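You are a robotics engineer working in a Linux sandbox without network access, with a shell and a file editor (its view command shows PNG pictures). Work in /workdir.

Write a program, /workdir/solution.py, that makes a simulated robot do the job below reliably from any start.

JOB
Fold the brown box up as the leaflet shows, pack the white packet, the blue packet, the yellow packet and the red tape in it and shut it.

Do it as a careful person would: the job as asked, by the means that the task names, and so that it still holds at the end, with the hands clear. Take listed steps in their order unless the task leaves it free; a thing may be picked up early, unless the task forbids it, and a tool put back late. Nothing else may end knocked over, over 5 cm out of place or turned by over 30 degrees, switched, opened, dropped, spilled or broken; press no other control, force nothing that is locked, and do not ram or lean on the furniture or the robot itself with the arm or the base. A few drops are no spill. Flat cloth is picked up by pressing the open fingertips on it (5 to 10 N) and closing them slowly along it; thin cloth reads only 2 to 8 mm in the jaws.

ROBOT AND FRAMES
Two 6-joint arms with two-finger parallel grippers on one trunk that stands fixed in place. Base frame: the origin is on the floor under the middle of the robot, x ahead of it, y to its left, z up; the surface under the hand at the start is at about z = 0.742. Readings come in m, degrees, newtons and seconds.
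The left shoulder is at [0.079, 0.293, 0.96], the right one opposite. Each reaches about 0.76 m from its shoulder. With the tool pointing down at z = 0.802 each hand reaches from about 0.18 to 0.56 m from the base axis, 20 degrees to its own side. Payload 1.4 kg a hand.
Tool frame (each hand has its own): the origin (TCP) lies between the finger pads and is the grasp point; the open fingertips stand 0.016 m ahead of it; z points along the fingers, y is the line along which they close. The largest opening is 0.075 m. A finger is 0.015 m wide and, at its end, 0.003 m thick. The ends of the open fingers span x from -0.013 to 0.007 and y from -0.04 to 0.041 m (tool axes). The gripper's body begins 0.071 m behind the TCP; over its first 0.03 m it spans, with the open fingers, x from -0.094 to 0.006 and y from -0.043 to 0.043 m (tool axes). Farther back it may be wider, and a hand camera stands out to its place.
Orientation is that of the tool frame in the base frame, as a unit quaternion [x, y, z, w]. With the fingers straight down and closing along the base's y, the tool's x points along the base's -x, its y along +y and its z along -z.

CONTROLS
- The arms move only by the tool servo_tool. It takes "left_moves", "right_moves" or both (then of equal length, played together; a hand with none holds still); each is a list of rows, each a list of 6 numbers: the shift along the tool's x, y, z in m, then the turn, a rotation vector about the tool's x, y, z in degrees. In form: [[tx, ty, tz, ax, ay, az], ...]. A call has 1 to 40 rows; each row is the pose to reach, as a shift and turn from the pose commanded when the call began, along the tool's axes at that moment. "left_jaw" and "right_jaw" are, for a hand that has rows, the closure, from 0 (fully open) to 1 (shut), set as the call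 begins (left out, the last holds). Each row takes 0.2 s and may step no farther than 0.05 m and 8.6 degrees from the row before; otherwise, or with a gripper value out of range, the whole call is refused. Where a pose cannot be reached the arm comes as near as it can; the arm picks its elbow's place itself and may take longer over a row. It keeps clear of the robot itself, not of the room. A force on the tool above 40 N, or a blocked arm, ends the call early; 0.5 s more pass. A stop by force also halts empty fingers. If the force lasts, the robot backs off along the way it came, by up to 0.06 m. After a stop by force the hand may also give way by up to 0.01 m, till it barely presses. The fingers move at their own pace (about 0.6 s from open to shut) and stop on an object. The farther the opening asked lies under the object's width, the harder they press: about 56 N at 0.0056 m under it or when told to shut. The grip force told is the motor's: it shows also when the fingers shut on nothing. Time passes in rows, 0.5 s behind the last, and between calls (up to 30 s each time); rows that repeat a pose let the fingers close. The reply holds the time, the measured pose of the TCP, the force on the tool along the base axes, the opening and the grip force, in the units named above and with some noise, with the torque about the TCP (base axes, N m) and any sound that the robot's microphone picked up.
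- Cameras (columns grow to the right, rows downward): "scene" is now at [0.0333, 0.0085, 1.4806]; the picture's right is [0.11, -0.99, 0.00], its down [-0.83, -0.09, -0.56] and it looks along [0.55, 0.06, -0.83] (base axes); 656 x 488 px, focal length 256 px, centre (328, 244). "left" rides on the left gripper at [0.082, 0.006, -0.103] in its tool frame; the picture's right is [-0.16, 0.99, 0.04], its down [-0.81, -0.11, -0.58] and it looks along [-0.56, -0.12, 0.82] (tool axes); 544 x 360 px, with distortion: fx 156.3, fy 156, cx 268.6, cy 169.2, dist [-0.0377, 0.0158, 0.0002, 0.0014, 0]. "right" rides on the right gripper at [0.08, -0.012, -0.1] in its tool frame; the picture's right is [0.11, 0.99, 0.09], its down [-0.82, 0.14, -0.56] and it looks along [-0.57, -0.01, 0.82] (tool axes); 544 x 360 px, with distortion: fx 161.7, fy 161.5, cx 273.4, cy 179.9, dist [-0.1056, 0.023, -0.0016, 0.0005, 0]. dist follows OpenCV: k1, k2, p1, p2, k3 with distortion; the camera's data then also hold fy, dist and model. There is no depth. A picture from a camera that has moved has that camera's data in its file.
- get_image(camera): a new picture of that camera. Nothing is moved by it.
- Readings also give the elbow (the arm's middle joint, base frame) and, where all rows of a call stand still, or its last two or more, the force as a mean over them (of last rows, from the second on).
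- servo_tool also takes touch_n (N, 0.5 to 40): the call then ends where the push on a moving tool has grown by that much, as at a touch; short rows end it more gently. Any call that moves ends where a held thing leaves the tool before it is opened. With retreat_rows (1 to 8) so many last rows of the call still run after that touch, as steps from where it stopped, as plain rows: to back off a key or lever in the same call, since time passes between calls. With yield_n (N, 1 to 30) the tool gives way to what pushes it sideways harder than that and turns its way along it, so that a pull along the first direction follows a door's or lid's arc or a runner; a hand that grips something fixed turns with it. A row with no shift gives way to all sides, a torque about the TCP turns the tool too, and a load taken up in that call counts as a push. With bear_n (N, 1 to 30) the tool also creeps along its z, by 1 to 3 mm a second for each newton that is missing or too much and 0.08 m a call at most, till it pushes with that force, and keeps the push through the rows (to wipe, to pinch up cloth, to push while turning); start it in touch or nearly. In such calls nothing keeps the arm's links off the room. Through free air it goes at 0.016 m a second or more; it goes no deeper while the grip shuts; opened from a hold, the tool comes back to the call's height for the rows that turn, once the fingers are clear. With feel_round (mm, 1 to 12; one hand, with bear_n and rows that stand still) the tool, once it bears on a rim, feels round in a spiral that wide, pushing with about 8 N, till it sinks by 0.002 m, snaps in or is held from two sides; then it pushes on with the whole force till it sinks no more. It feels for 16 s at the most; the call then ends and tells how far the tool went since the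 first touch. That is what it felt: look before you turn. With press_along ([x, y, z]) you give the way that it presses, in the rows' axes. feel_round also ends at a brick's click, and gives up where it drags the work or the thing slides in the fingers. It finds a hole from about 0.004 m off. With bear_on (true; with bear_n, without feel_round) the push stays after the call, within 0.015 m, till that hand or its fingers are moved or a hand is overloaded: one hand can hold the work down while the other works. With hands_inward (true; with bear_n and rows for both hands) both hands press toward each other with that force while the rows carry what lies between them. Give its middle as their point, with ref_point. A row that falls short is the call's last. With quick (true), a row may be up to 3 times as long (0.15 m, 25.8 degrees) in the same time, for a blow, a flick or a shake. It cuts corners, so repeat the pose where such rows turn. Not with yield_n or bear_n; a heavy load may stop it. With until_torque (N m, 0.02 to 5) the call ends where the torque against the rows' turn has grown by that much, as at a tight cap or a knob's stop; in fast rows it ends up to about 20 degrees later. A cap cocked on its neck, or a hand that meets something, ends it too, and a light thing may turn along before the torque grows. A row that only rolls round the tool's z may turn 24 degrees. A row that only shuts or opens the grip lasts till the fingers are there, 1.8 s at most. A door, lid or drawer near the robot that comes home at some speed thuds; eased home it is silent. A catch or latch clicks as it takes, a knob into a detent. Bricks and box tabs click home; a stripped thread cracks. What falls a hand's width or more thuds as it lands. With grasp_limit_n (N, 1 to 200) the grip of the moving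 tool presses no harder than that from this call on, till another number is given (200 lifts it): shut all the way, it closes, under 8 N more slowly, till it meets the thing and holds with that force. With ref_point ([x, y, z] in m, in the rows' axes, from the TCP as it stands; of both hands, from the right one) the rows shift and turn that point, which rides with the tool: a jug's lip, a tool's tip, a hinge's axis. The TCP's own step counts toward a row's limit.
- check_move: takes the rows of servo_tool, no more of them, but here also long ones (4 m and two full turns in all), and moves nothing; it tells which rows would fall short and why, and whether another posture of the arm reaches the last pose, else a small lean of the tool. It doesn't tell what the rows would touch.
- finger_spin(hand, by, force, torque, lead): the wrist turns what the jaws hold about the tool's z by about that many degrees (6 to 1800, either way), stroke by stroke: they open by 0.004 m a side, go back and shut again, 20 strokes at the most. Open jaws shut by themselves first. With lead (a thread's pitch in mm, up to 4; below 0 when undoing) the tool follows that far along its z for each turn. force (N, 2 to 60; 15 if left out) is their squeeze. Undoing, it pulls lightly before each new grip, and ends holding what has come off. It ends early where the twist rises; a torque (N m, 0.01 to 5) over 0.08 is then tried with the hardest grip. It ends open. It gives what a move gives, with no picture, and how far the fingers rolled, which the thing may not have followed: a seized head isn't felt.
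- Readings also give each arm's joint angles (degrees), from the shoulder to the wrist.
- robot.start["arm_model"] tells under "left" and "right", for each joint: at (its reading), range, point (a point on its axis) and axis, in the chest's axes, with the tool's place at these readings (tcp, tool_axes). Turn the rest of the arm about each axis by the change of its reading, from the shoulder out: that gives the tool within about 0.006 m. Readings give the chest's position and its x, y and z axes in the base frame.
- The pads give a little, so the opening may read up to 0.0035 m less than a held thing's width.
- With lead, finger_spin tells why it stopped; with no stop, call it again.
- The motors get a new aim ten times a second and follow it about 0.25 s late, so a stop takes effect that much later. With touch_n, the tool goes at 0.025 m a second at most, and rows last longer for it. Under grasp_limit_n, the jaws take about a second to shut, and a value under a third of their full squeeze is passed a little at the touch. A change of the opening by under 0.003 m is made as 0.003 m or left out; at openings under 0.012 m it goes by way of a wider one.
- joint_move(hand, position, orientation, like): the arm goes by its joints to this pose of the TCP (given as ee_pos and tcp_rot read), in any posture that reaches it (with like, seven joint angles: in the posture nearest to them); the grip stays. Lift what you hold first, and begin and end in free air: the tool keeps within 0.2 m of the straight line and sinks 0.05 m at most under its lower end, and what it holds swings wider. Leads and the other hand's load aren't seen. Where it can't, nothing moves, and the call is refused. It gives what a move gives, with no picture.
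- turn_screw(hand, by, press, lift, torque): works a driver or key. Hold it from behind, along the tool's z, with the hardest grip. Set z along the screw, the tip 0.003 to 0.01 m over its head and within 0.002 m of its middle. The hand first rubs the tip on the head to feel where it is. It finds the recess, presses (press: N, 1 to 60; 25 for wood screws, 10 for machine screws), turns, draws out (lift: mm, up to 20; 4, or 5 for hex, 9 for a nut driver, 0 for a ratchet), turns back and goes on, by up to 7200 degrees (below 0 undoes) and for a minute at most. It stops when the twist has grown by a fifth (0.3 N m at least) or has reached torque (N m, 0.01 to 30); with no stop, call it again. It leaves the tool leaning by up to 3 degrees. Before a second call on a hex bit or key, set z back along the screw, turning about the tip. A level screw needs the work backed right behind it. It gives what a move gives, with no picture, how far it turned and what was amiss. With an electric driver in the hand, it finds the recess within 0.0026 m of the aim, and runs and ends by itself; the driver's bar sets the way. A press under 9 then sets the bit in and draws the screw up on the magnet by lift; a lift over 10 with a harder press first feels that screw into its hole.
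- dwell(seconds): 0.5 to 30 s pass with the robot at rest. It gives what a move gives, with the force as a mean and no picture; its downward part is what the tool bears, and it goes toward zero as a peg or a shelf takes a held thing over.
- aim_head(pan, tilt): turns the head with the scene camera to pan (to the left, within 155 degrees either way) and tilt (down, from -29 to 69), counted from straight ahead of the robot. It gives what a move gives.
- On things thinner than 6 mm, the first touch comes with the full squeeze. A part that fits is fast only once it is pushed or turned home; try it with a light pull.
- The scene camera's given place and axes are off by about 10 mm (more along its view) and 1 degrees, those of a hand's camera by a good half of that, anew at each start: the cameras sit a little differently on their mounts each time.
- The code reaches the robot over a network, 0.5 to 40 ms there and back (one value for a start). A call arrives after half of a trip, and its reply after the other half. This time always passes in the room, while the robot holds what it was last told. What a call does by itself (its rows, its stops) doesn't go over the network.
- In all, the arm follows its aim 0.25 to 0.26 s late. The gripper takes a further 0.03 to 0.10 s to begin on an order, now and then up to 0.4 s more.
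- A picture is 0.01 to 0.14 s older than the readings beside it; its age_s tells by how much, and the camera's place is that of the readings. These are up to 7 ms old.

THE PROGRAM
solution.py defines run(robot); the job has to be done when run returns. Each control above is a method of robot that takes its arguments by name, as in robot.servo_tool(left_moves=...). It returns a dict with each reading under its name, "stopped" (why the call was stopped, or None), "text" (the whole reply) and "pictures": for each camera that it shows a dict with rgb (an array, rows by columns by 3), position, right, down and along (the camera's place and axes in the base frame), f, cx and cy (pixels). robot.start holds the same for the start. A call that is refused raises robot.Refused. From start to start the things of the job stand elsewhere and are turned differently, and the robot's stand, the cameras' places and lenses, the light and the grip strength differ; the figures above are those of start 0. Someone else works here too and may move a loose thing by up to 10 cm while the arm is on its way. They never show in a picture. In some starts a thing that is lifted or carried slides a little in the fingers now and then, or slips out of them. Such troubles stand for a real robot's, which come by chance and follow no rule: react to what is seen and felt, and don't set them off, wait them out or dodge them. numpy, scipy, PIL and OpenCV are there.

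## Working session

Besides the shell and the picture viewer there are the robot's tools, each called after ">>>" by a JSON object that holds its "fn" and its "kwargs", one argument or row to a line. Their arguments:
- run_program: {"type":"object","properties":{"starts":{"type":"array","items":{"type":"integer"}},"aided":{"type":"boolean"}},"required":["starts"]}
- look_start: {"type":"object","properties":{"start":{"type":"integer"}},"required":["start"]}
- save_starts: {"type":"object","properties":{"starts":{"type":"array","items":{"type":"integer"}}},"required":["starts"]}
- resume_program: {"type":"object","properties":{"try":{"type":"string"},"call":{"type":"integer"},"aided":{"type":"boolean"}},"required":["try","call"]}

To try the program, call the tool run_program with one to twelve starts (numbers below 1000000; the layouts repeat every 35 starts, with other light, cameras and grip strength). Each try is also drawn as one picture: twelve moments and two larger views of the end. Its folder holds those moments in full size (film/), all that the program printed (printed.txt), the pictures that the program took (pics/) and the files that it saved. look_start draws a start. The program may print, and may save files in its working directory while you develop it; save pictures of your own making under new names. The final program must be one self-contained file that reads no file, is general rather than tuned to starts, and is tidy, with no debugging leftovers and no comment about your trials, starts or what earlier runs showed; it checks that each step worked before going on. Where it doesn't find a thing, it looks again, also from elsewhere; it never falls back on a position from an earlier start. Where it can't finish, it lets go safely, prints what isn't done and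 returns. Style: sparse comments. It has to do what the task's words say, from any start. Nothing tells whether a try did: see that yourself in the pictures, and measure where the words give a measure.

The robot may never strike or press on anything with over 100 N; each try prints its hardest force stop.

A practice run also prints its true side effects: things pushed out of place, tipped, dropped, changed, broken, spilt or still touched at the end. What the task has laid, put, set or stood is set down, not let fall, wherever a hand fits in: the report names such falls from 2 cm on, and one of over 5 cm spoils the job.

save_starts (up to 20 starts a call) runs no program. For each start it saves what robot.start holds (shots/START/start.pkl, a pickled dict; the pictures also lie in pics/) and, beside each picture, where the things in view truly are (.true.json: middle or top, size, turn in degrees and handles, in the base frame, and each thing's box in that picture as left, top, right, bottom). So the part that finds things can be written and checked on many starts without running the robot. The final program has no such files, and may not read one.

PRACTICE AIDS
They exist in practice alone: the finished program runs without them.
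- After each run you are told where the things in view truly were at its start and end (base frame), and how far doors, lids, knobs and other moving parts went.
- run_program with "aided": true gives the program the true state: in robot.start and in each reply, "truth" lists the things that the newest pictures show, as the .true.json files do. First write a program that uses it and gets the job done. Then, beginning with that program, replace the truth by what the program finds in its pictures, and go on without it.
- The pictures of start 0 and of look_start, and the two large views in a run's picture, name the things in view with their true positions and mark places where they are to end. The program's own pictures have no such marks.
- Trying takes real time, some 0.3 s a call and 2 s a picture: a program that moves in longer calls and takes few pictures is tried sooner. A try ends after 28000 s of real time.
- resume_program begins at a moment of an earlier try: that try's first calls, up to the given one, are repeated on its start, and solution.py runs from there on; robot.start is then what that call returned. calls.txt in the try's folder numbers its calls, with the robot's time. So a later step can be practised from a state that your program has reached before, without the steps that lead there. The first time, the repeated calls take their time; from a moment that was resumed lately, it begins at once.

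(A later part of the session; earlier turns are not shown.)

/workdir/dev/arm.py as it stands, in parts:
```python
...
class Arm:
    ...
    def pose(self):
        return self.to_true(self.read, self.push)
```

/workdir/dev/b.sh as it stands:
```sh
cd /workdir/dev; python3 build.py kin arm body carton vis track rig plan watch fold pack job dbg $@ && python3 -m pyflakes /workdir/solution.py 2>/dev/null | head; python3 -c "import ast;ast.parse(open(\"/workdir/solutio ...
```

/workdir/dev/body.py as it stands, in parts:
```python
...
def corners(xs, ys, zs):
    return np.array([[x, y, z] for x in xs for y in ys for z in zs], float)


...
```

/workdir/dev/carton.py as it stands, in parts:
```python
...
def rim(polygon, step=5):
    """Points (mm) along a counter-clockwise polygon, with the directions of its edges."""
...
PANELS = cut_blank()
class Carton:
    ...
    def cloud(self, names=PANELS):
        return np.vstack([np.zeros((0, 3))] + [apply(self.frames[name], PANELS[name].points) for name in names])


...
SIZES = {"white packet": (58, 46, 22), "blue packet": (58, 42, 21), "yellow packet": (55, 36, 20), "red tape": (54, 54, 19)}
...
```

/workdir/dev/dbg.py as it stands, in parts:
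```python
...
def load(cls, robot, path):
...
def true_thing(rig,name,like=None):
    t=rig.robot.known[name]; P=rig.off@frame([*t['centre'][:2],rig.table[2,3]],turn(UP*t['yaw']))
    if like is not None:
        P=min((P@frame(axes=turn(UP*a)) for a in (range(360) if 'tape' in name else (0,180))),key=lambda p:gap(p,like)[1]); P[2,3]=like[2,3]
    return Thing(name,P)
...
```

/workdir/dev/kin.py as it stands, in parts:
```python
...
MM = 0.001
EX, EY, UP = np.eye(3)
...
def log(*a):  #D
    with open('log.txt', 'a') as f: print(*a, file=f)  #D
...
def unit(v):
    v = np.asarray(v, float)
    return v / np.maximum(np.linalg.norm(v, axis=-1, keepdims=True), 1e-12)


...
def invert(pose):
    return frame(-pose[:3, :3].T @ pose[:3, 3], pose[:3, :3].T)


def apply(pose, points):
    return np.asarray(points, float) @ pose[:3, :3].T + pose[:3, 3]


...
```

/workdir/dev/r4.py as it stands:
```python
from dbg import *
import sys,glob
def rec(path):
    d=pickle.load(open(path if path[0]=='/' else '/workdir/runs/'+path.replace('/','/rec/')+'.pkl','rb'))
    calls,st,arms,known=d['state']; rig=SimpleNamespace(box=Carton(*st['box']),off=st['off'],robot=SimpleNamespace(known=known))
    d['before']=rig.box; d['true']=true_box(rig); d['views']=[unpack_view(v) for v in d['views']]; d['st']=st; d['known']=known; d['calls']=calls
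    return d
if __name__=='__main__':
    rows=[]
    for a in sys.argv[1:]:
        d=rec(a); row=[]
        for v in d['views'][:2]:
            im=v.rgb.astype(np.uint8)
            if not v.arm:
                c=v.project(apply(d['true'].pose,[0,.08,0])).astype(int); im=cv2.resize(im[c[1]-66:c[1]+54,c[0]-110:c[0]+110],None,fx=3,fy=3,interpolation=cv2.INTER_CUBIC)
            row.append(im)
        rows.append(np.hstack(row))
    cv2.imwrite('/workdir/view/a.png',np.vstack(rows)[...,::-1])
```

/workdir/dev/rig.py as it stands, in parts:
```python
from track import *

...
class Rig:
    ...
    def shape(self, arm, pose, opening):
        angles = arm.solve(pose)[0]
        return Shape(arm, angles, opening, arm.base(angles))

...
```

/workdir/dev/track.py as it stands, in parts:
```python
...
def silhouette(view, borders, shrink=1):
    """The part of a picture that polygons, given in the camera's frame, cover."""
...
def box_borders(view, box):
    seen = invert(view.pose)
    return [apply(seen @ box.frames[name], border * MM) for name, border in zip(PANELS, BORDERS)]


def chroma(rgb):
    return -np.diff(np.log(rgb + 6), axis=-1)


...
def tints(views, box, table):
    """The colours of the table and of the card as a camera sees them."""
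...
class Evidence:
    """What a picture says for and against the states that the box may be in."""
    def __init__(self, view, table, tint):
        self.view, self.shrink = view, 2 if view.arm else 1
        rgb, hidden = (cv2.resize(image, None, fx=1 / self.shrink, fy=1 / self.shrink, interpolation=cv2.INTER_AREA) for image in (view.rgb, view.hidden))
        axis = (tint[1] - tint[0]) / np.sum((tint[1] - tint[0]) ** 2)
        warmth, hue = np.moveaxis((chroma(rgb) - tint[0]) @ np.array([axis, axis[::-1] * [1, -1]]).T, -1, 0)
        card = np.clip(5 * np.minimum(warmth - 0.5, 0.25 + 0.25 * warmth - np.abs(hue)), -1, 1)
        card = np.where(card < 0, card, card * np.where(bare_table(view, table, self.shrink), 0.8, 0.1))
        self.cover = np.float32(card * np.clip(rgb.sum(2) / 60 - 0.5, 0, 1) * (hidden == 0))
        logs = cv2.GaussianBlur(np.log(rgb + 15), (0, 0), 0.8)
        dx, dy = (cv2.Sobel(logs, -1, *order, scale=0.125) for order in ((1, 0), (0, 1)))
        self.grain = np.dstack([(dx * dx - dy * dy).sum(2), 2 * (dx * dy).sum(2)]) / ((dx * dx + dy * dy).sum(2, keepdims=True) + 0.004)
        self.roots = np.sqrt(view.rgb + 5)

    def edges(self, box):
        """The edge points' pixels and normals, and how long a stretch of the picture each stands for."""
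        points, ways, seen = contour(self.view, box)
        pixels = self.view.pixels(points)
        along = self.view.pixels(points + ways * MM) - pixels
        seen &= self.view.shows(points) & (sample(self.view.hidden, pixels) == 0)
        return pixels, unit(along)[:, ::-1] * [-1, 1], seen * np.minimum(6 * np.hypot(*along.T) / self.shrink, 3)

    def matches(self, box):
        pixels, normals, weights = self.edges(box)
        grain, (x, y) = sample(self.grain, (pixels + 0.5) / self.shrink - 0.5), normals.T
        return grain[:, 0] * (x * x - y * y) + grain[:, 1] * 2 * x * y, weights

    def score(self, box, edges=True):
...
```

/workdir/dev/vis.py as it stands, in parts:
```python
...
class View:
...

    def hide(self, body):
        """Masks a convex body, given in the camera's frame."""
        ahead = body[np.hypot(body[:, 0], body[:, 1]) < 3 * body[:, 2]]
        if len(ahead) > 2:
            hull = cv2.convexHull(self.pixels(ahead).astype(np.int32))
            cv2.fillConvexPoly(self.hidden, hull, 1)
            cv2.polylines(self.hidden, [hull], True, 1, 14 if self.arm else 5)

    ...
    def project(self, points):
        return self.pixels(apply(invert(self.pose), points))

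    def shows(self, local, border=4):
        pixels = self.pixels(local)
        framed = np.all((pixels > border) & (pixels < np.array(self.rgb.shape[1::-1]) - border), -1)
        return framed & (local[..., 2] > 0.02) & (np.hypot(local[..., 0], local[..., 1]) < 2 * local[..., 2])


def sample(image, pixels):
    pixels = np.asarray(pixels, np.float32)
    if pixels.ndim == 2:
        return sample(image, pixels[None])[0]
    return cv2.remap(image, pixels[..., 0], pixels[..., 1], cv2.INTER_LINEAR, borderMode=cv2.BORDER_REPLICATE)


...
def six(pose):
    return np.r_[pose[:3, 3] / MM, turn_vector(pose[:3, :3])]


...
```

View /workdir/view/a.png

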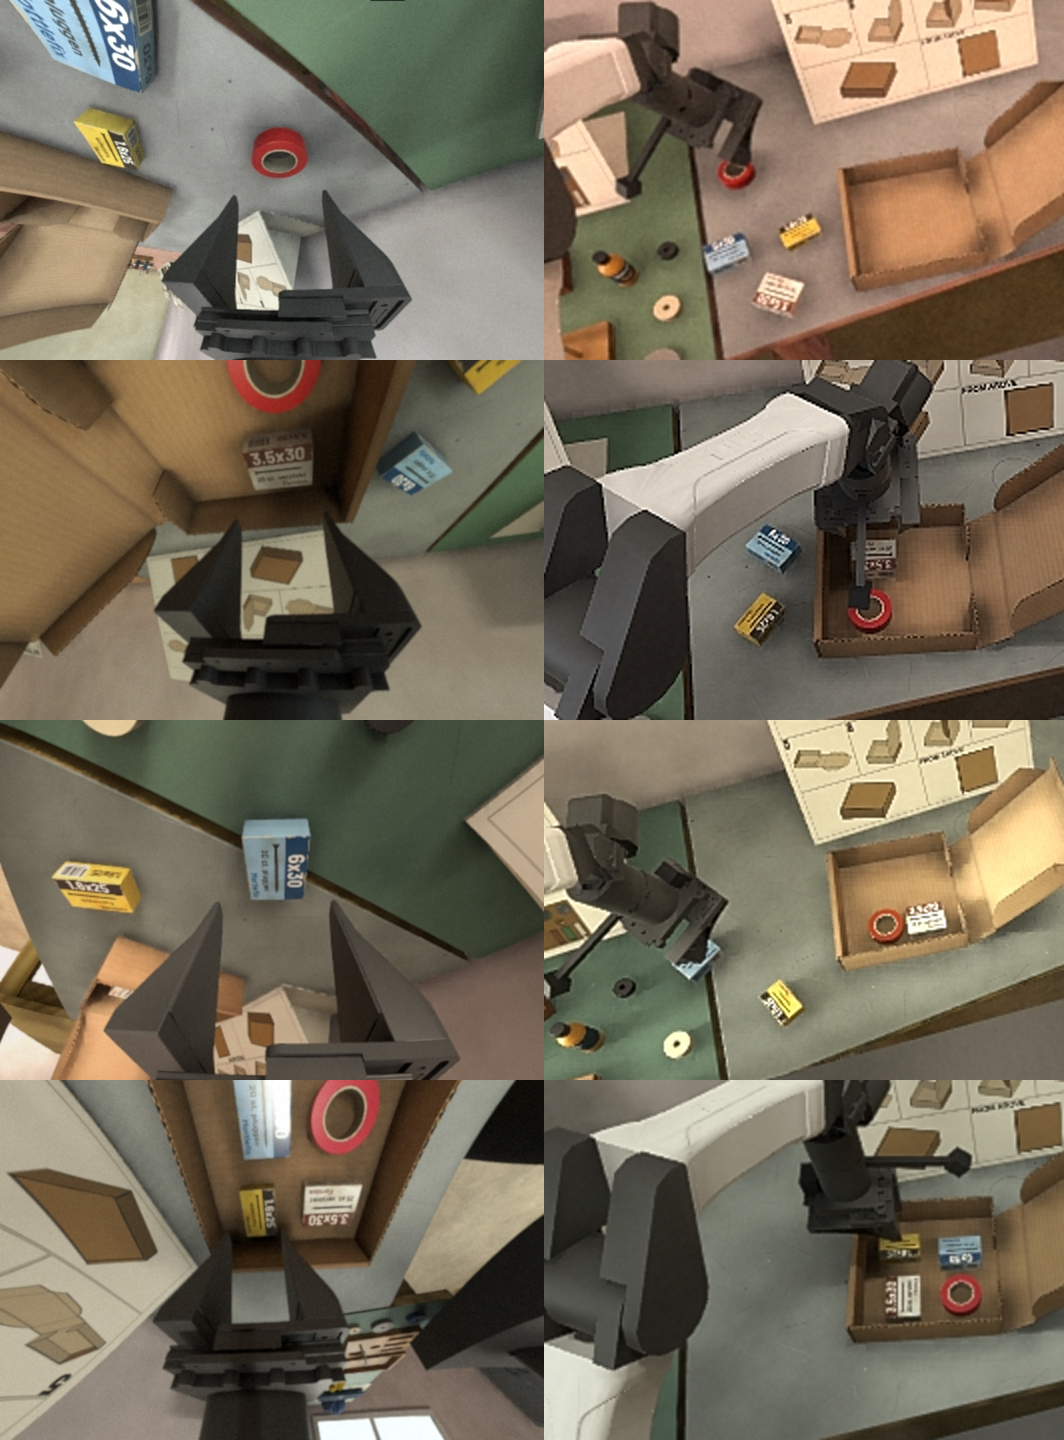

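```bash
cd /workdir/dev; export OMP_NUM_THREADS=1; python3 -c "import matplotlib" ; cat > i3.py <<'E'
from r4 import *
import json
tiles=[]
for s in sorted(int(x) for x in os.listdir('/workdir/shots')):
    im=cv2.imread(f'/workdir/shots/{s}/pics/000_scene.png'); T=json.load(open(f'/workdir/shots/{s}/pics/000_scene.true.json')); T=T if isinstance(T,list) else T['things']
    T={t['name']:t for t in T}; row=[]
    for n in SIZES:
        if n not in T: row.append(np.zeros((72,72,3),np.uint8)); continue
        b=T[n]['box']; x,y=(b[0]+b[2])//2,(b[1]+b[3])//2
        row.append(cv2.resize(im[y-18:y+18,x-18:x+18],None,fx=2,fy=2,interpolation=cv2.INTER_CUBIC))
    tiles.append(np.hstack(row))
cv2.imwrite('/workdir/view/a.png',np.vstack([np.hstack(tiles[k:k+4]) for k in range(0,40,4)]))
E
python3 i3.py; ls ../shots | tr '\n' ' '; for d in ../runs/*/rec; do echo -n "$(basename $(dirname $d)):$(ls $d | wc -l) "; done
```

```text
0 1 10 11 12 13 14 15 16 17 18 19 2 20 21 22 23 24 25 26 27 28 29 3 30 31 32 33 34 35 36 4 5 51 6 63 7 70 8 9 073_start21:13 073_start4:8 076_start13:20 076_start21:10 076_start4:10 076_start8:19 080_start8:1 081_start8:1 082_start8:15 085_start13:21 085_start21:20 085_start4:24 085_start8:29 090_start13:29 090_start3:31 090_start39:35 090_start8:32 090_start88:28 090_start94:29 092_start3:36 092_start39:37 092_start8:34 092_start88:32 092_start94:32 093_start0:32 093_start3:33 093_start39:24 093_start8:23 093_start88:8 093_start94:28 098_start39:22 099_start39:19 100_start141:48 100_start145:32 100_start147:13 100_start149:36 100_start150:49 100_start152:50 100_start154:45 100_start159:33 100_start161:53 100_start169:37 Traceback (most recent call last):
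  File "<string>", line 1, in <module>
    import matplotlib
ModuleNotFoundError: No module named 'matplotlib'
Traceback (most recent call last):
  File "/workdir/dev/i3.py", line 9, in <module>
    b=T[n]['box']; x,y=(b[0]+b[2])//2,(b[1]+b[3])//2
      ~~~~^^^^^^^
KeyError: 'box'
```

View /workdir/view/a.png

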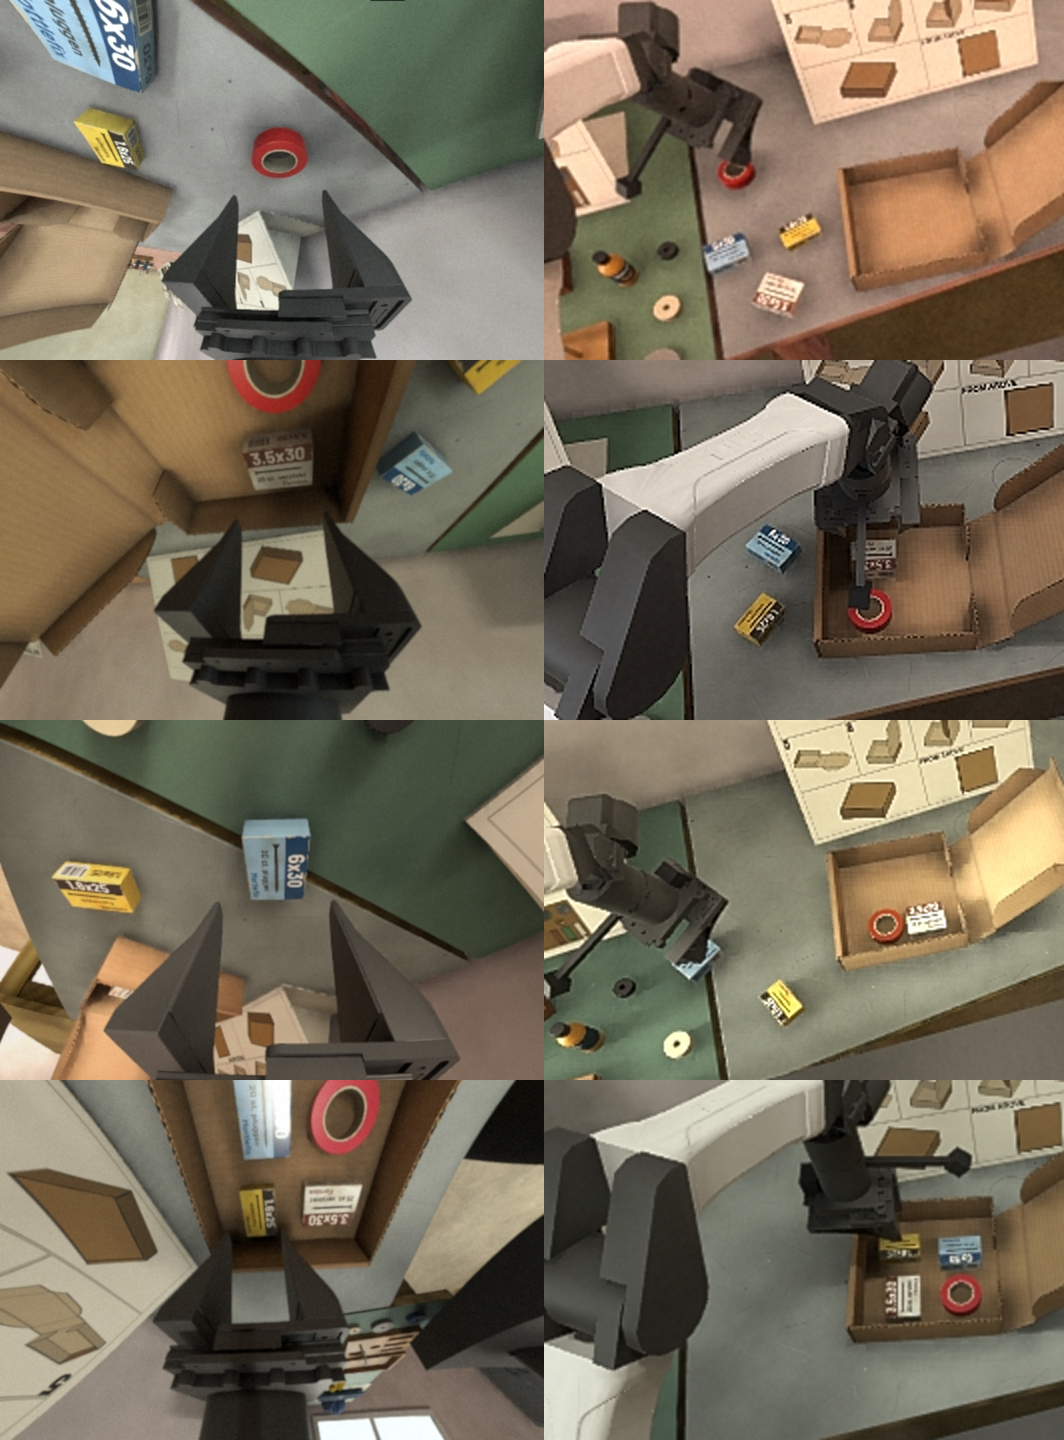

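```bash
cd /workdir/dev; export OMP_NUM_THREADS=1; sed -i "s/if n not in T:/if 'box' not in T.get(n,{}):/" i3.py; rm -f ../view/a.png; python3 i3.py
```

```text
(no output)
```

View /workdir/view/a.png

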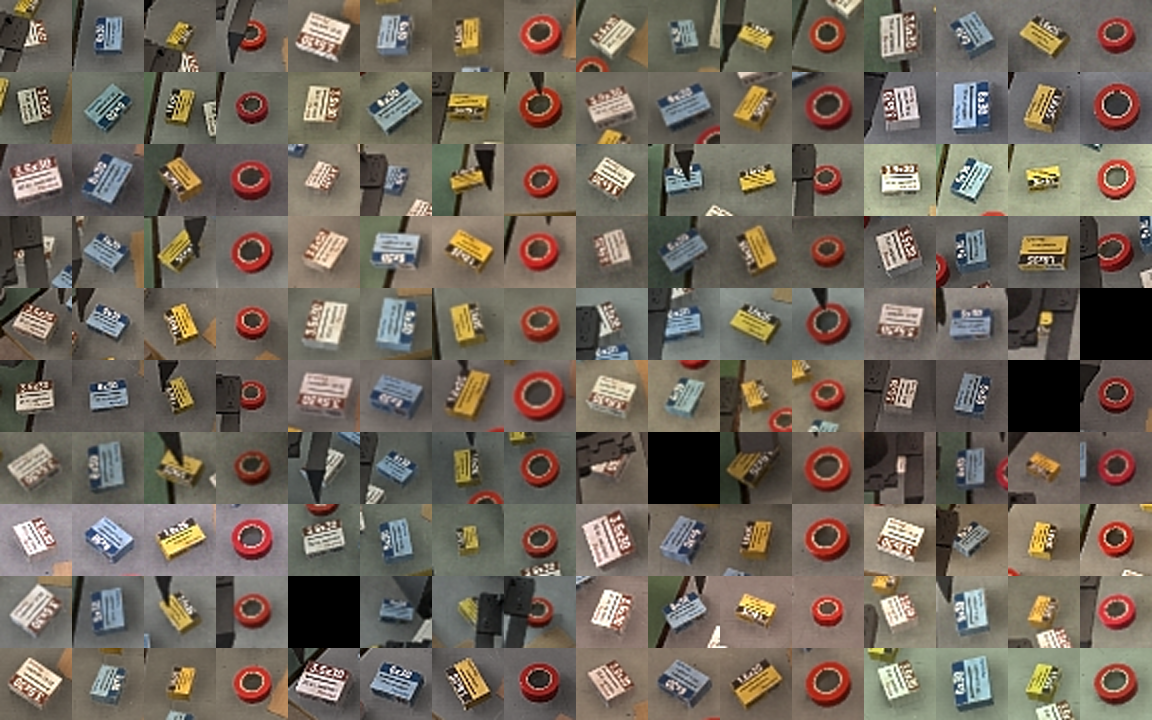

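```bash
cd /workdir/dev; export OMP_NUM_THREADS=1; cat > i4.py <<'E'
from r4 import *
tiles={}; stats=[]
for run in sorted(glob.glob('/workdir/runs/100_*'))+['/workdir/runs/099_start39']:
    T={}
    for f in sorted(glob.glob(run+'/rec/*.pkl'),key=lambda f:int(f.split('/')[-1][:-4])):
        d=rec(f); table=d['st']['table']; tb=d['true']; first=not T
        for v in d['views']:
            if v.arm not in T: T[v.arm]=tints([v],tb,table)
        if not(first or d['kind']=='thing'): continue
        rig=SimpleNamespace(off=d['st']['off'],robot=SimpleNamespace(known=d['known']),table=table)
        for v in d['views']:
          for n in SIZES:
            if not(first and not v.arm or v.arm and d['expected']==n): continue
            t=true_thing(rig,n); loc=apply(invert(tb.pose),t.pose[:3,3])
            if np.all(np.abs(loc[:2])<.08): continue
            g=np.stack(np.meshgrid(np.arange(-50,50),np.arange(50,-50,-1),[t.size[2]]),-1)[:,:,0]*MM
            im=sample(v.rgb,v.project(apply(t.pose,g))); ring=np.hypot(g[...,0],g[...,1])>.045
            L=np.log(im.sum(2)+18); F=np.dstack([chroma(im)-T[v.arm][0],L-np.median(L[ring])])
            tiles.setdefault((n,bool(v.arm)),[]).append(im/np.median(im[ring],0)*100)
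            x,y=g[...,0]/MM/t.size[0],g[...,1]/MM/t.size[1]
            body=(abs(np.hypot(x,y)-.4)<.05) if t.round else (abs(x)<.42)&(y>-.42)&(y<.05); band=(abs(x)<.42)&(y>.2)&(y<.42)
            stats.append((n,bool(v.arm),np.r_[F[body].mean(0),F[band].mean(0),T[v.arm][1]-T[v.arm][0]]))
np.set_printoptions(precision=2)
for k in tiles:
    a=np.array([s[2] for s in stats if s[:2]==k]); print(k,len(a),np.median(a,0),a.std(0))
cv2.imwrite('/workdir/view/a.png',cv2.resize(np.vstack([np.hstack([np.median(tiles[n,h],0) for n in SIZES]) for h in (False,True)])[...,::-1],None,fx=2,fy=2))
E
rm -f ../view/a.png; python3 i4.py; cat /tmp/mall.out
```

```text
('white packet', False) 11 [0.04 0.03 0.45 0.15 0.06 0.2  0.2  0.26] [0.03 0.02 0.07 0.05 0.03 0.1  0.03 0.05]
('blue packet', False) 11 [-0.16 -0.14  0.27 -0.15 -0.19  0.06  0.2   0.26] [0.03 0.02 0.11 0.05 0.03 0.11 0.03 0.05]
('yellow packet', False) 11 [ 0.16  0.7   0.2   0.1   0.16 -0.08  0.2   0.26] [0.05 0.1  0.1  0.02 0.05 0.08 0.03 0.05]
('red tape', False) 11 [ 0.94  0.12 -0.27  0.75  0.09 -0.24  0.2   0.26] [0.15 0.12 0.12 0.13 0.1  0.11 0.03 0.05]
('red tape', True) 5 [ 0.99  0.04 -0.37  0.74  0.05 -0.33  0.22  0.26] [0.19 0.14 0.12 0.1  0.1  0.12 0.03 0.04]
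('white packet', True) 5 [0.05 0.02 0.41 0.19 0.07 0.19 0.22 0.26] [0.02 0.02 0.1  0.03 0.03 0.07 0.03 0.04]
('blue packet', True) 7 [-0.16 -0.15  0.17 -0.14 -0.19 -0.06  0.18  0.22] [0.02 0.03 0.14 0.05 0.05 0.18 0.03 0.03]
('yellow packet', True) 5 [ 0.17  0.72  0.08  0.08  0.06 -0.13  0.22  0.26] [0.03 0.03 0.09 0.02 0.05 0.1  0.03 0.04][ WARN:0@10.577] global loadsave.cpp:1063 imwrite_ Unsupported depth image for selected encoder is fallbacked to CV_8U.
```

View /workdir/view/a.png

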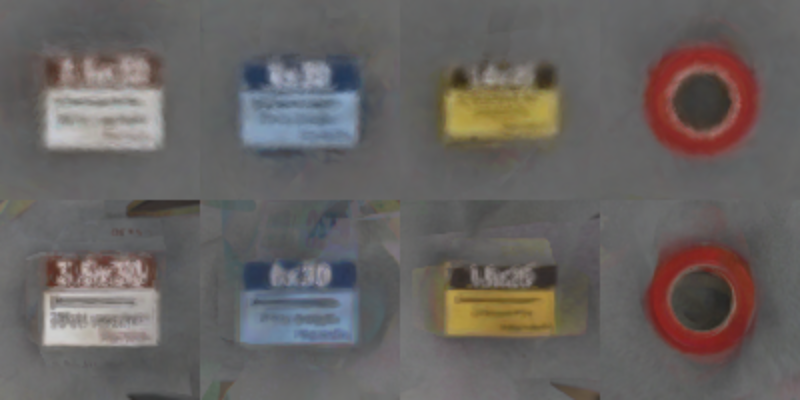

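```bash
cd /workdir/dev; export OMP_NUM_THREADS=1; cat > /tmp/q.py <<'E'
import re,glob,numpy as np
for f in sorted(glob.glob('/workdir/runs/*/log.txt')):
    last={}; move=''
    for l in open(f):
        if re.match(r'\d+ \w+',l): move=l.split()[:4]
        for n,x,y in re.findall(r'\b([WBYR]=|box)(-?\d+),(-?\d+)',l):
            p=np.array([int(x),int(y)])
            if n in last and np.linalg.norm(p-last[n])>25 and not set(move)&{'carry','drag'}: print(f.split('/')[-2],n,p-last[n],l.split()[:2],*move)
            last[n]=p
E
python3 /tmp/q.py | tail -20; cat /tmp/mall.out; sed -n '/def clutter/,$p' plan.py
```

```text
082_start8 box [-36 466] ['291', 'held:'] 282 fold_ear left front
082_start8 box [-40 -20] ['308', 'held:'] 296 fold_ear left front
082_start8 Y= [-11 -34] ['390', 'watch:'] 374 fold_ear left front
082_start8 box [ 104 -303] ['474', 'watch:'] 458 fold_ear left front
086_start21 box [ -9 -44] ['121', 'break'] 111 stroke front wall
087_start39 box [10 28] ['115', 'held'] 107 crease_top l(-26,0,-20,42)1.0
087_start88 box [11 31] ['91', 'bend'] 83 crease_top l(-12,0,-20,42)1.0
088_start3 box [-23 268] ['187', 'ridge:'] 179 lock_front 0 r(-5,0,-90)1.0
088_start39 box [-97 660] ['176', 'ridge:'] 168 lock_front 0 r(-5,0,-90)1.0
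088_start88 box [-46  20] ['137', 'ridge:'] 129 lock_front 0 l(-5,15,90)1.0
088_start94 box [-158  608] ['131', 'ridge:'] 125 lock_front 0 r(-5,0,-90)1.0
089_start3 box [-11 -27] ['148', 'ridge:'] 142 lock_front 0 r(-5,0,-90)1.0
093_start0 box [ -2 -27] ['382', 'watch:'] 350 roll_front l(-25,0,0,-46)0.5 r(30,0,35)0.8
093_start39 box [-102  660] ['462', 'watch:'] 432 roll_front l(0,0,-24,-46)0.6 r(15,0,35)0.6
093_start39 R= [-48  57] ['462', 'watch:'] 432 roll_front l(0,0,-24,-46)0.6 r(15,0,35)0.6
093_start8 box [-191  573] ['454', 'watch:'] 422 roll_front l(0,0,-12,-46)0.5 r(30,-45,0)0.9
093_start88 box [-61  27] ['156', 'held'] 148 lay_over left side
093_start94 box [-162  641] ['592', 'watch:'] 562 roll_front l(0,0,-24,-46)0.6 r(15,0,35)1.0
100_start147 box [-102  -26] ['252', 'watch:'] 240 lay_over left side
100_start152 Y= [-45 -55] ['318', 'under'] 306 raise_front l(-25,0,0,-36)1.0 r(15,0,0)1.0
    def clutter(self, but=()):
        return np.vstack([self.beyond] + [thing.cloud for name, thing in self.things.items() if name not in (*but, *self.ignored)])

    def on_table(self, points):
        """How far inside the table's edges points lie."""
        local = apply(invert(self.table), points)[..., :2]
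        return np.min(np.minimum(local - TABLE[0] * MM, TABLE[2] * MM - local))

    def room(self, arm, angles, opening, cloud, touched, others):
        """How free a posture is: under 0 it is barred, from 1 on it is roomy."""
        shape = Shape(arm, angles, opening, arm.base(angles))
        lowest = min(shape.corners[8:, 2].min(), (shape.balls[:, 2] - shape.RADII).min())
        rooms = (shape.from_trunk() - 0.02, shape.distance(self.leaflet) - 0.01, lowest - self.table[2, 3] - 0.006,
                 min(map(shape.from_arm, others)) - 0.025, 2 * (shape.distance(cloud) - 0.003),
                 2 * (shape.distance(touched, fingers=False) - 0.003))
        self.why = "plate leaflet table arm things touched".split()[np.argmin(rooms)]  #D
        return min(rooms) / 0.015

    def ease(self, arm, path, touched, others):
        """The least room along a path of stances."""
        least, postures = 1.0, []
        for stance in path:
            angles, margin = arm.solve(stance.pose)
            self.why = "reach"  #D
            if margin > 0 and np.any(stance.push):
                (asked, give), force = arm.motors(stance.pose, stance.push), stance.push[:3]
                asked = asked + give
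                margin = min(margin, arm.margin(asked), 8 * (24.6 - np.abs(give).max()))
                least = min(least, Shape(arm, asked, stance.opening).from_trunk() / 0.015 - 1)
                if least < self.demand: self.why = "virtual"  #D
                if force[2] < -6:
                    least = min(least, self.on_table(stance.pose[:3, 3] + np.cross(force, stance.push[3:]) / (force @ force)) / 0.015 - 0.7)
                    if least < self.demand and self.why == "reach": self.why = "edge"  #D
            least = min(least, (margin - 1) / 8)
            if least < self.demand or postures and abs(angles[5] - postures[-1][5]) > 120:
                return -1
            postures.append(angles)
        for angles, stance in zip(postures, path):
            box = stance.box or self.box
            cloud = np.vstack([self.clutter(touched), box.cloud(set(PANELS) - set(touched))])
            least = min(least, self.room(arm, angles, stance.opening, cloud, box.cloud(set(PANELS) & set(touched)), others))
            if least < self.demand:
                self.why += str(path.index(stance))  #D
                break
        return least

    def ranked(self, ways, path, touched=(), beside=None):
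        """The ways that are free along their paths, best first. The other arm is parked or at the stances beside."""
        others = {self.other(arm): [self.shape(arm, stance.pose, stance.opening) for stance in beside or [Stance(self.parked(arm))]]
                  for arm in self.arms}
        queue = sorted((way.cost - 1 + self.whim * self.random.random(), k, False) for k, way in enumerate(ways))
        while queue:
            cost, k, tried = heapq.heappop(queue)
            way = ways[k]
            if tried:
                yield way
                continue
            way.path = path(way)
            ease = self.ease(way.arm, way.path, touched, others[way.arm])
            way.ease = ease; WHYS[self.why] = WHYS.get(self.why, 0) + 1  #D
            if ease >= self.demand:
                heapq.heappush(queue, (cost + 1 - ease, k, True))

    def pins(self, way, spots, force, beside=None):
        """Ways for the other hand to hold the box down at one of the spots (mm on the flat blank)."""
        def path(pin):
            stance = pin.at(pin.place, force)
            return [stance.backed(0.08), stance.backed(0.04), *(stance.but(box=other.box) for other in beside[1:] if other.box), stance]

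        beside = beside or way.path[::len(way.path) // 6 + 1] + way.path[-1:]
        ways = [pin for spot in spots for pin in self.pokes(apply(self.box.pose, np.r_[spot, CARD / 2] * MM),
                                                            banks=(0, -20, 20, -35, 35), arms=[self.other(way.arm)])]
        touched = {name for name, panel in PANELS.items() if panel.outside(np.array(spots)).min() < 0}
        return self.ranked(ways, path, touched, beside)

    def pinned(self, ways, spots, force):
        return ((way, pin) for way in islice(ways, 3) for pin in self.pins(way, spots, force))

    def travel(self, arm, stance):
        """Takes a hand through free air to a stance."""
        start, end = arm.solve(arm.goal)[0], arm.solve(stance.pose)[0]
        other = self.shape(self.other(arm), self.other(arm).goal, self.other(arm).opening)
        cloud, opening, table = np.vstack([self.clutter(), self.box.cloud()]), max(arm.opening, stance.opening or 0), self.table[2, 3]

        def room(angles):
            tips = apply(arm.base(angles) @ arm.forward(angles), [[0, -opening / 2, 0], [0, opening / 2, 0]])
            return min(self.room(arm, angles, opening, cloud, cloud[:0], [other]), (tips[:, 2].min() - table) / 0.015)

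        def raised(pose, height):
            place = np.r_[pose[:2, 3], max(pose[2, 3], table + height)]
            return np.clip(arm.solve(frame(place, pose[:3, :3]))[0], *(arm.range + [10, -10]).T)

        def drawn_in(angles, posture):
            return np.r_[angles[0], posture, angles[5]]

        routes = [[]] + [[raised(arm.goal, h), raised(stance.pose, h)] for h in (0.1, 0.15, 0.22)]
        routes += [[route[0], drawn_in(start, posture), drawn_in(end, posture), route[1]]
                   for posture in ([15, 95, 65, 90], [-10, 105, 50, 90], [-20, 85, 50, 90]) for route in routes[1:3]]
        ends, best = (room(start), room(end)), (-np.inf, None)
        for route in routes:
            stops = [start, *route, end]
            path = np.vstack([np.linspace(a, b, int(np.max(np.abs(b - a) / [2, 2, 2, 5, 5, 8])) + 2) for a, b in zip(stops, stops[1:])])
            away = [np.max(np.abs(path - angles) / [4, 4, 4, 10, 10, 20], 1) for angles in (start, end)]
            wanted = np.minimum(1.5, np.minimum(ends[0] + away[0] / 2, ends[1] + away[1] / 2) - 0.3)
            lack = min(room(angles) - want for angles, want in zip(path, wanted))
            best = max(best, (lack, route), key=lambda found: found[0])
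            if lack >= 0:
                break
        if best[0] < 0: log('  travel lacks %.1f' % best[0], len(best[1]), arm.name, np.round(ends, 1))  #D
        if best[0] < -1.6:
            raise Failed(f"the {arm.name} arm has no free way")
        self.swing(arm, stance.pose, best[1], stance.opening)
        if np.abs(arm.inverse(arm.read)[0] - arm.motors(stance.pose)[0]).max() > 0.8:
            self.jump(arm, stance.pose)

    def park(self, *arms):
        for arm in arms:
            if gap(arm.goal, self.parked(arm))[0] > 0.02:
                self.travel(arm, Stance(self.parked(arm), None))

    def go(self, arm, *stances, **options):
        """Goes through stances. A stop because something has left the jaws slackens both arms; they take up their stances again."""
        jaws, other = options.pop("jaws", {arm: stances[-1].opening}), self.other(arm)
        paths, kept = {arm: [(stance.pose, stance.push) for stance in stances]}, [(other.goal, other.push)]
        for _ in range(4):
            stopped = self.move(paths, jaws=jaws, **options)["stopped"]
            if "held thing" not in (stopped or "") or arm.opening < 0.0012:
                break
            paths = {arm: paths[arm][-1:], other: kept}
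        if stopped:
            raise Setback(f"the {arm.name} hand was stopped")

    def land(self, arm, above, stance):
        """Comes down to a stance and lets its push build up."""
        self.travel(arm, above)
        self.go(arm, stance.shifted(0.005 * unit((above.pose - stance.pose)[:3, 3])))
        self.settle(arm, arm.goal)
        light = unit(stance.push) * min(np.linalg.norm(stance.push), 4.5)
        self.go(arm, *(stance.but(push=light * k / 3) for k in range(4)), stance, speed=0.013, wait=1)

    def leave(self, arm, above):
        self.go(arm, above.but(pose=blend(arm.goal, above.pose, 0.02)), above)

    def lift_off(self, arm, above):
        """Draws the open jaws off the card. Card that springs against them would be taken along, so they open wider on the way."""
        self.go(arm, above.but(pose=blend(arm.goal, above.pose, 0.3), opening=0.075), wait=2)
        self.go(arm, above, jaws=None)

    def insist(self, arm, stance, most, what):
        """Goes to a stance against a load, pushing with as much as it takes up to a limit."""
        for _ in range(5):
            push = arm.push + 0.7 * arm.lack()
            self.go(arm, stance.but(push=push * most / max(np.linalg.norm(push), most)), speed=0.04)
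            if gap(arm.pose, arm.goal)[0] < 0.005:
                break
        if gap(arm.pose, arm.goal)[0] > 0.012 or arm.opening > stance.opening + 0.005:
            raise Setback(what + " jams")

    def withdraw(self):
        """Takes the load off the hands, then lets go and takes them off the work."""
        stances = {arm: Stance(arm.pose, min(arm.opening + 0.024 * (arm.opening > 0.0005), 0.075))
                   for arm in self.arms if gap(arm.goal, self.parked(arm))[0] > 0.02}
        if stances:
            rise = np.clip(self.table[2, 3] + 0.1 - min(arm.pose[2, 3] for arm in stances), 0.01, 0.1)
            self.move({arm: [here.pose, here.backed(0.003).pose] for arm, here in stances.items()}, wait=2)
            for back, up in ((0.005, 0), (rise / 2, rise / 2)):
                self.move({arm: here.backed(back).shifted(up * UP).pose for arm, here in stances.items()},
                          jaws={arm: here.opening for arm, here in stances.items()}, wait=2, grasp_limit_n=200)
```

```bash
cd /workdir/dev; export OMP_NUM_THREADS=1; cat > spot.py <<'E'
from track import *

# ---------------------------------------------------------------- finding the things

# The colours of each thing's body and printed band against the table's: red over green, green over blue, brightness.
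PRINTS = {"white packet": ((0.04, 0.02, 0.48), (0.19, 0.06, 0.12)), "blue packet": ((-0.17, -0.15, 0.22), (-0.17, -0.22, -0.05)),
          "yellow packet": ((0.17, 0.72, 0.15), (0.09, 0.1, -0.2)), "red tape": ((0.95, 0.08, -0.3), (0.95, 0.08, -0.3))}
COLOUR_STEPS = np.float32([0.06, 0.07, 0.18])
GRID = corners(range(-6, 470, 6), range(-420, 480, 6), [15]).reshape(80, 150, 3) * MM


class Sighting:
    """What a picture says of the things that lie on the table or in the box."""

    def __init__(self, evidence, table, box, tall):
        view = self.view = evidence.view
        self.evidence, self.seen, self.card = evidence, invert(view.pose) @ table, (evidence.tint[1] - evidence.tint[0]) / COLOUR_STEPS[:2]
        for points in tall:
            view.hide(apply(invert(view.pose), points[points[:, 2] > table[2, 3] + 0.022]), 1)
        colours = np.float32(np.dstack([chroma(view.rgb) - evidence.tint[0], np.log(view.rgb.sum(2) + 18)]) / COLOUR_STEPS)
        self.colours = [cv2.GaussianBlur(colours, (0, 0), blur) for blur in (0.5, 1, 1.5, 2)]
        self.masks = np.dstack([view.hidden, cv2.erode(silhouette(view, box_borders(view, box)), np.ones((5, 5)))])
        colours, _, shown = self.at(GRID, 0)
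        light = np.where(shown, colours[..., 2], np.median(np.r_[colours[shown, 2], 32]))
        self.light = cv2.medianBlur(np.uint8(6 * light), 19) / 6

    def at(self, points, blur):
        """The colours at points of the table's frame, whether card is behind them, and whether they are in sight."""
        local = np.float32(points) @ np.float32(self.seen[:3, :3].T) + np.float32(self.seen[:3, 3])
        pixels = self.view.pixels(local)
        masks = sample(self.masks, pixels) > 0
        return sample(self.colours[blur], pixels), masks[..., 1], self.view.shows(local, 1) & ~masks[..., 0]

    def likeness(self, points, wanted, light, blur=0):
        """From -1 where points look like the ground to 1 where they have the wanted colours."""
        colours, on_card, shown = self.at(points, blur)
        colours[..., 2] -= light
        ground = np.minimum(np.sum((colours[..., :2] - self.card) ** 2, -1), np.sum(colours ** 2, -1) + 99 * on_card)
        miss = np.nansum((colours - wanted / COLOUR_STEPS) ** 2, -1)
        return (ground - miss) / (ground + miss + 2) * shown, shown

    def scores(self, thing, places):
        """For each of the places (x, y, turn): the evidence for the thing lying there, and the most that it could be."""
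        eye = invert(self.seen)[:3, 3] - [*places[:, :2].mean(0), 0]
        scale = self.view.focal[0] * MM / np.linalg.norm(eye)
        cell = np.argmin(np.linalg.norm(GRID[..., :2] - places[:, :2].mean(0), axis=2))
        spins = Rotation.from_rotvec(places[:, 2:] * UP, degrees=True).as_matrix().transpose(0, 2, 1)
        origins = (places * [1, 1, 0])[:, None]

        (body, band), height = np.array(PRINTS[thing.name]), thing.size[2] * MM * UP
        edge, ways = rim(thing.outline, 6.9)
        outward = np.cross(ways, UP)
        top = np.vstack([edge - 3 * outward, edge[::2] - 8 * outward[::2] if thing.round else edge[::2] * [0.6, 0.45, 0]])
        banded = (top[:, 1:2] > 0.14 * thing.size[1]) & (thing.size[2] < 25)
        top, edge = (points * MM @ spins + origins for points in (top, edge))
        ways, outward = ways @ spins, outward @ spins
        facing = (outward @ unit(eye) > 0.08)[..., None]
        plain, light, blur = body * [1, 1, np.nan], self.light.flat[cell], min(int(2.5 * scale), 3)
        parts = [(1.0, *self.likeness(top + height, np.where(banded, band, body), light, blur)),
                 (0.5 * facing[..., 0], *self.likeness(edge + height / 2, plain, light, blur)),
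                 (-0.5, *self.likeness(edge + height * ~facing + 0.004 * outward, body, light, blur))]
        for weight, points in ((0.6, edge + height), (0.4 * facing[..., 0], edge)):
            pixels, ahead = (self.view.pixels(apply(self.seen, points + shift * ways)) for shift in (0, MM))
            shown = self.at(points, 0)[2]
            parts.append((weight, -self.evidence.across(pixels, unit(ahead - pixels)) * shown, shown))
        sums = sum(np.array([(weight * score).sum(1), (np.abs(weight) * shown).sum(1)]) for weight, score, shown in parts)
        return sums * min(scale * unit(eye)[2], 0.8) / edge.shape[1]


def locate(sightings, thing, place, widths=(12, 4, 2)):
    """The best place near a given one, how well the pictures agree with it, and how much they show of it."""
    for width in widths:
        shifts = np.linspace(-width, width, 5) * MM
        places = place + corners(shifts, shifts, [0] if thing.round else range(0, 360, 15) if width > 6 else shifts * 2500)
        scores, most = sum(sighting.scores(thing, places) for sighting in sightings)
        best = np.argmax(scores - 0.15 * most)
        place = places[best]
    return place, scores[best] / (most[best] + 0.05), most[best]


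def likely_places(sightings, name):
    """The places where the pictures show most of a thing's colour."""
    likeness = sum(np.maximum(each.likeness(GRID, PRINTS[name][0], each.light)[0], -0.3) for each in sightings)
    likeness = ndimage.gaussian_filter(likeness, 2.8) - ndimage.gaussian_filter(likeness, 7) / 2
    peaks = np.where(likeness == ndimage.maximum_filter(likeness, 7), likeness, -9)
    return GRID.reshape(-1, 3)[np.argsort(-peaks, None)[:4]] * [1, 1, 0]
E
python3 - <<'E'
import re
s=open('vis.py').read()
s=s.replace('def hide(self, body):','def hide(self, body, margin=5):').replace("cv2.polylines(self.hidden, [hull], True, 1, 14 if self.arm else 5)","cv2.polylines(self.hidden, [hull], True, 1, margin * (3 if self.arm else 1))")
open('vis.py','w').write(s)
s=open('track.py').read()
s=s.replace("self.view, self.shrink = view, 2 if view.arm else 1","self.view, self.tint, self.shrink = view, tint, 2 if view.arm else 1")
s=s.replace('''    def matches(self, box):
        pixels, normals, weights = self.edges(box)
        grain, (x, y) = sample(self.grain, (pixels + 0.5) / self.shrink - 0.5), normals.T
        return grain[:, 0] * (x * x - y * y) + grain[:, 1] * 2 * x * y, weights
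''','''    def across(self, pixels, normals):
        """From 1 where the picture has an edge with the given normal to -1 where it has one along it."""
        grain, (x, y) = sample(self.grain, (pixels + 0.5) / self.shrink - 0.5), np.moveaxis(normals, -1, 0)
        return grain[..., 0] * (x * x - y * y) + grain[..., 1] * 2 * x * y

    def matches(self, box):
        pixels, normals, weights = self.edges(box)
        return self.across(pixels, normals), weights
''')
open('track.py','w').write(s)
E
sed -i 's/^from track import/from spot import/' rig.py; sed -i 's/vis track rig/vis track spot rig/' b.sh
cat > i5.py <<'E'
from r4 import *
def cases(run,step=4,only=None):
    T={}
    for k,f in enumerate(sorted(glob.glob(f'/workdir/runs/{run}/rec/*.pkl'),key=lambda f:int(f.split('/')[-1][:-4]))):
        d=rec(f); table=d['st']['table']; tb=d['true']; c=int(f.split('/')[-1][:-4])
        for v in d['views']:
            if v.arm not in T: T[v.arm]=tints([v],tb,table)
        if (c not in only if only else d['kind']!='thing' and k%step): continue
        rig=SimpleNamespace(off=d['st']['off'],robot=SimpleNamespace(known=d['known']),table=table)
        S=[Sighting(Evidence(v,table,T[v.arm]),table,tb,[d['st']['leaflet']]+[tb.cloud([n]) for n in PANELS]) for v in d['views'][:2]]
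        for n in SIZES:
            t=true_thing(rig,n); p=six(invert(table)@t.pose)[[0,1,5]]*[MM,MM,1]
            t0=time.process_time(); F=[locate(S,t,q) for q in likely_places(S,n)]; near=locate(S,t,p,(4,2)); dt=time.process_time()-t0
            err=lambda q:np.r_[(q-p)[:2]/MM,0 if t.round else (q[2]-p[2]+180)%360-180]
            yield dict(run=run,c=c,n=n,dt=dt,mine=d['expected']==n,age=c-d['age'].get(n,0),near=(err(near[0]),*near[1:]),F=[(err(f[0]),*f[1:]) for f in F]),S,d,t,F,near
if __name__=='__main__':
    for run in sys.argv[1:]: pickle.dump([r[0] for r in cases(run)],open(f'/tmp/i5_{run}.pkl','wb'))
E
cat > i6.py <<'E'
from dbg import *
import glob,sys
np.set_printoptions(precision=2)
R=[r for f in sorted(glob.glob('/tmp/i5_*.pkl')) for r in pickle.load(open(f,'rb'))]
print(len(R),'cpu',np.mean([r['dt'] for r in R]))
k=0
for n in SIZES:
    V=[r for r in R if r['n']==n and r['near'][2]>.35]; E=np.abs([r['near'][0] for r in V])
    false=[(f[1],r['run'][-3:],r['c'],f[2]) for r in R if r['n']==n for f in r['F'] if np.hypot(*f[0][:2])>35 and f[2]>.35]
    print(n,len(V),'err',np.percentile(np.hypot(*E[:,:2].T),[50,95,100]),np.percentile(E[:,2],[50,95,100]),'score',np.percentile([r['near'][1] for r in V],[0,5,50]),'false',*['%.2f %s/%d %.1f'%f for f in sorted(false)[-3:]])
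    for r in V:
        b=max(r['F'],key=lambda f:(f[1]-.15)*f[2]**.5)
        if np.hypot(*b[0][:2])>4 or abs(b[0][2])>8 or b[1]<.3:
            k+=1
            if k<=int(sys.argv[1]): print('  ',r['run'][-3:],r['c'],'*'*r['mine'],b[0].round(),'%.2f %.2f'%b[1:],'near',r['near'][0].round(),'%.2f %.2f'%r['near'][1:])
print(k)
E
cat > iall.sh <<'E'
cd /workdir/dev; export OMP_NUM_THREADS=1; rm -f /tmp/i5_*; ls ../runs | grep -E "^(${1:-100|099})_" | xargs -n1 -P2 python3 i5.py; python3 i6.py ${2:-20}
E
cat /tmp/mall.out; time bash iall.sh 2>&1 | tail -40
```

```text
560 cpu 0.20372421231785715
white packet 132 err [2.91 5.66 7.21] [2.5 5.  7.5] score [0.19 0.36 0.49] false 0.62 161/789 1.6 0.64 161/804 2.5 0.65 t39/748 3.3
   t39 711 * [ 5.  2. -2.] 0.59 2.23 near [5. 2. 0.] 0.59 2.24
   t39 730  [ 84. -70.   0.] 0.59 2.82 near [ 1. -1. -5.] 0.58 1.67
   t39 735  [ 85. -69.  -2.] 0.59 0.99 near [3. 2. 0.] 0.51 0.83
   t39 748  [  85.  -69. -180.] 0.65 3.30 near [3. 2. 0.] 0.54 1.70
   t39 751  [  82.  -70. -180.] 0.53 1.22 near [2. 2. 0.] 0.52 0.82
   t39 763  [ 86. -71.   0.] 0.57 2.36 near [ 1.  0. -2.] 0.58 2.21
   141 125  [ 3.  4. -1.] 0.53 0.88 near [ 4.  4. -2.] 0.53 0.88
   141 202  [ 3.  3. -1.] 0.52 0.88 near [ 4.  4. -2.] 0.53 0.88
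   141 470  [ 3.  3. -1.] 0.53 0.88 near [ 3.  4. -2.] 0.53 0.88
   141 540  [ 3.  3. -1.] 0.52 0.88 near [ 4.  4. -2.] 0.52 0.88
   141 608  [ 3.  3. -1.] 0.53 0.88 near [ 4.  4. -2.] 0.53 0.88
   141 662  [ 314.  -93. -134.] 0.45 0.52 near [ 3.  4. -2.] 0.52 0.88
   141 720  [ 302. -309. -144.] 0.42 0.65 near [ 4.  4. -2.] 0.53 0.88
   141 781  [ 3.  3. -1.] 0.52 0.88 near [ 4.  4. -2.] 0.52 0.88
   145 196  [ 130. -307.   92.] 0.50 0.74 near [ 0.  2. -2.] 0.48 0.93
   145 260  [ 134. -307.   90.] 0.50 0.74 near [ 0.  2. -2.] 0.47 0.85
   145 326  [ 135. -306.   92.] 0.38 0.66 near [1. 4. 0.] 0.24 1.51
   145 412  [ 136. -306.   95.] 0.53 0.93 near [ 0.  2. -2.] 0.47 0.85
   145 476  [ 134. -307.   92.] 0.50 0.88 near [ 0.  2. -2.] 0.47 0.85
   145 532  [ 132. -452.   92.] 0.54 0.71 near [ 0.  2. -2.] 0.47 0.85
blue packet 129 err [2.24 4.24 6.08] [2.5 2.5 5. ] score [0.35 0.44 0.56] false 0.37 145/326 0.4 0.43 169/461 0.4 0.43 161/773 0.4
yellow packet 127 err [3.16 5.   7.81] [2.5 5.  7.5] score [0.19 0.31 0.43] false 0.52 154/639 0.7 0.55 145/260 0.8 0.56 152/397 0.5
red tape 133 err [2.24 4.33 6.08] [0. 0. 0.] score [0.02 0.43 0.74] false 0.12 152/397 0.6 0.20 154/657 0.4 0.29 141/395 0.4
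179
real	2m23.387s
user	2m17.039s
sys	0m1.173s
```

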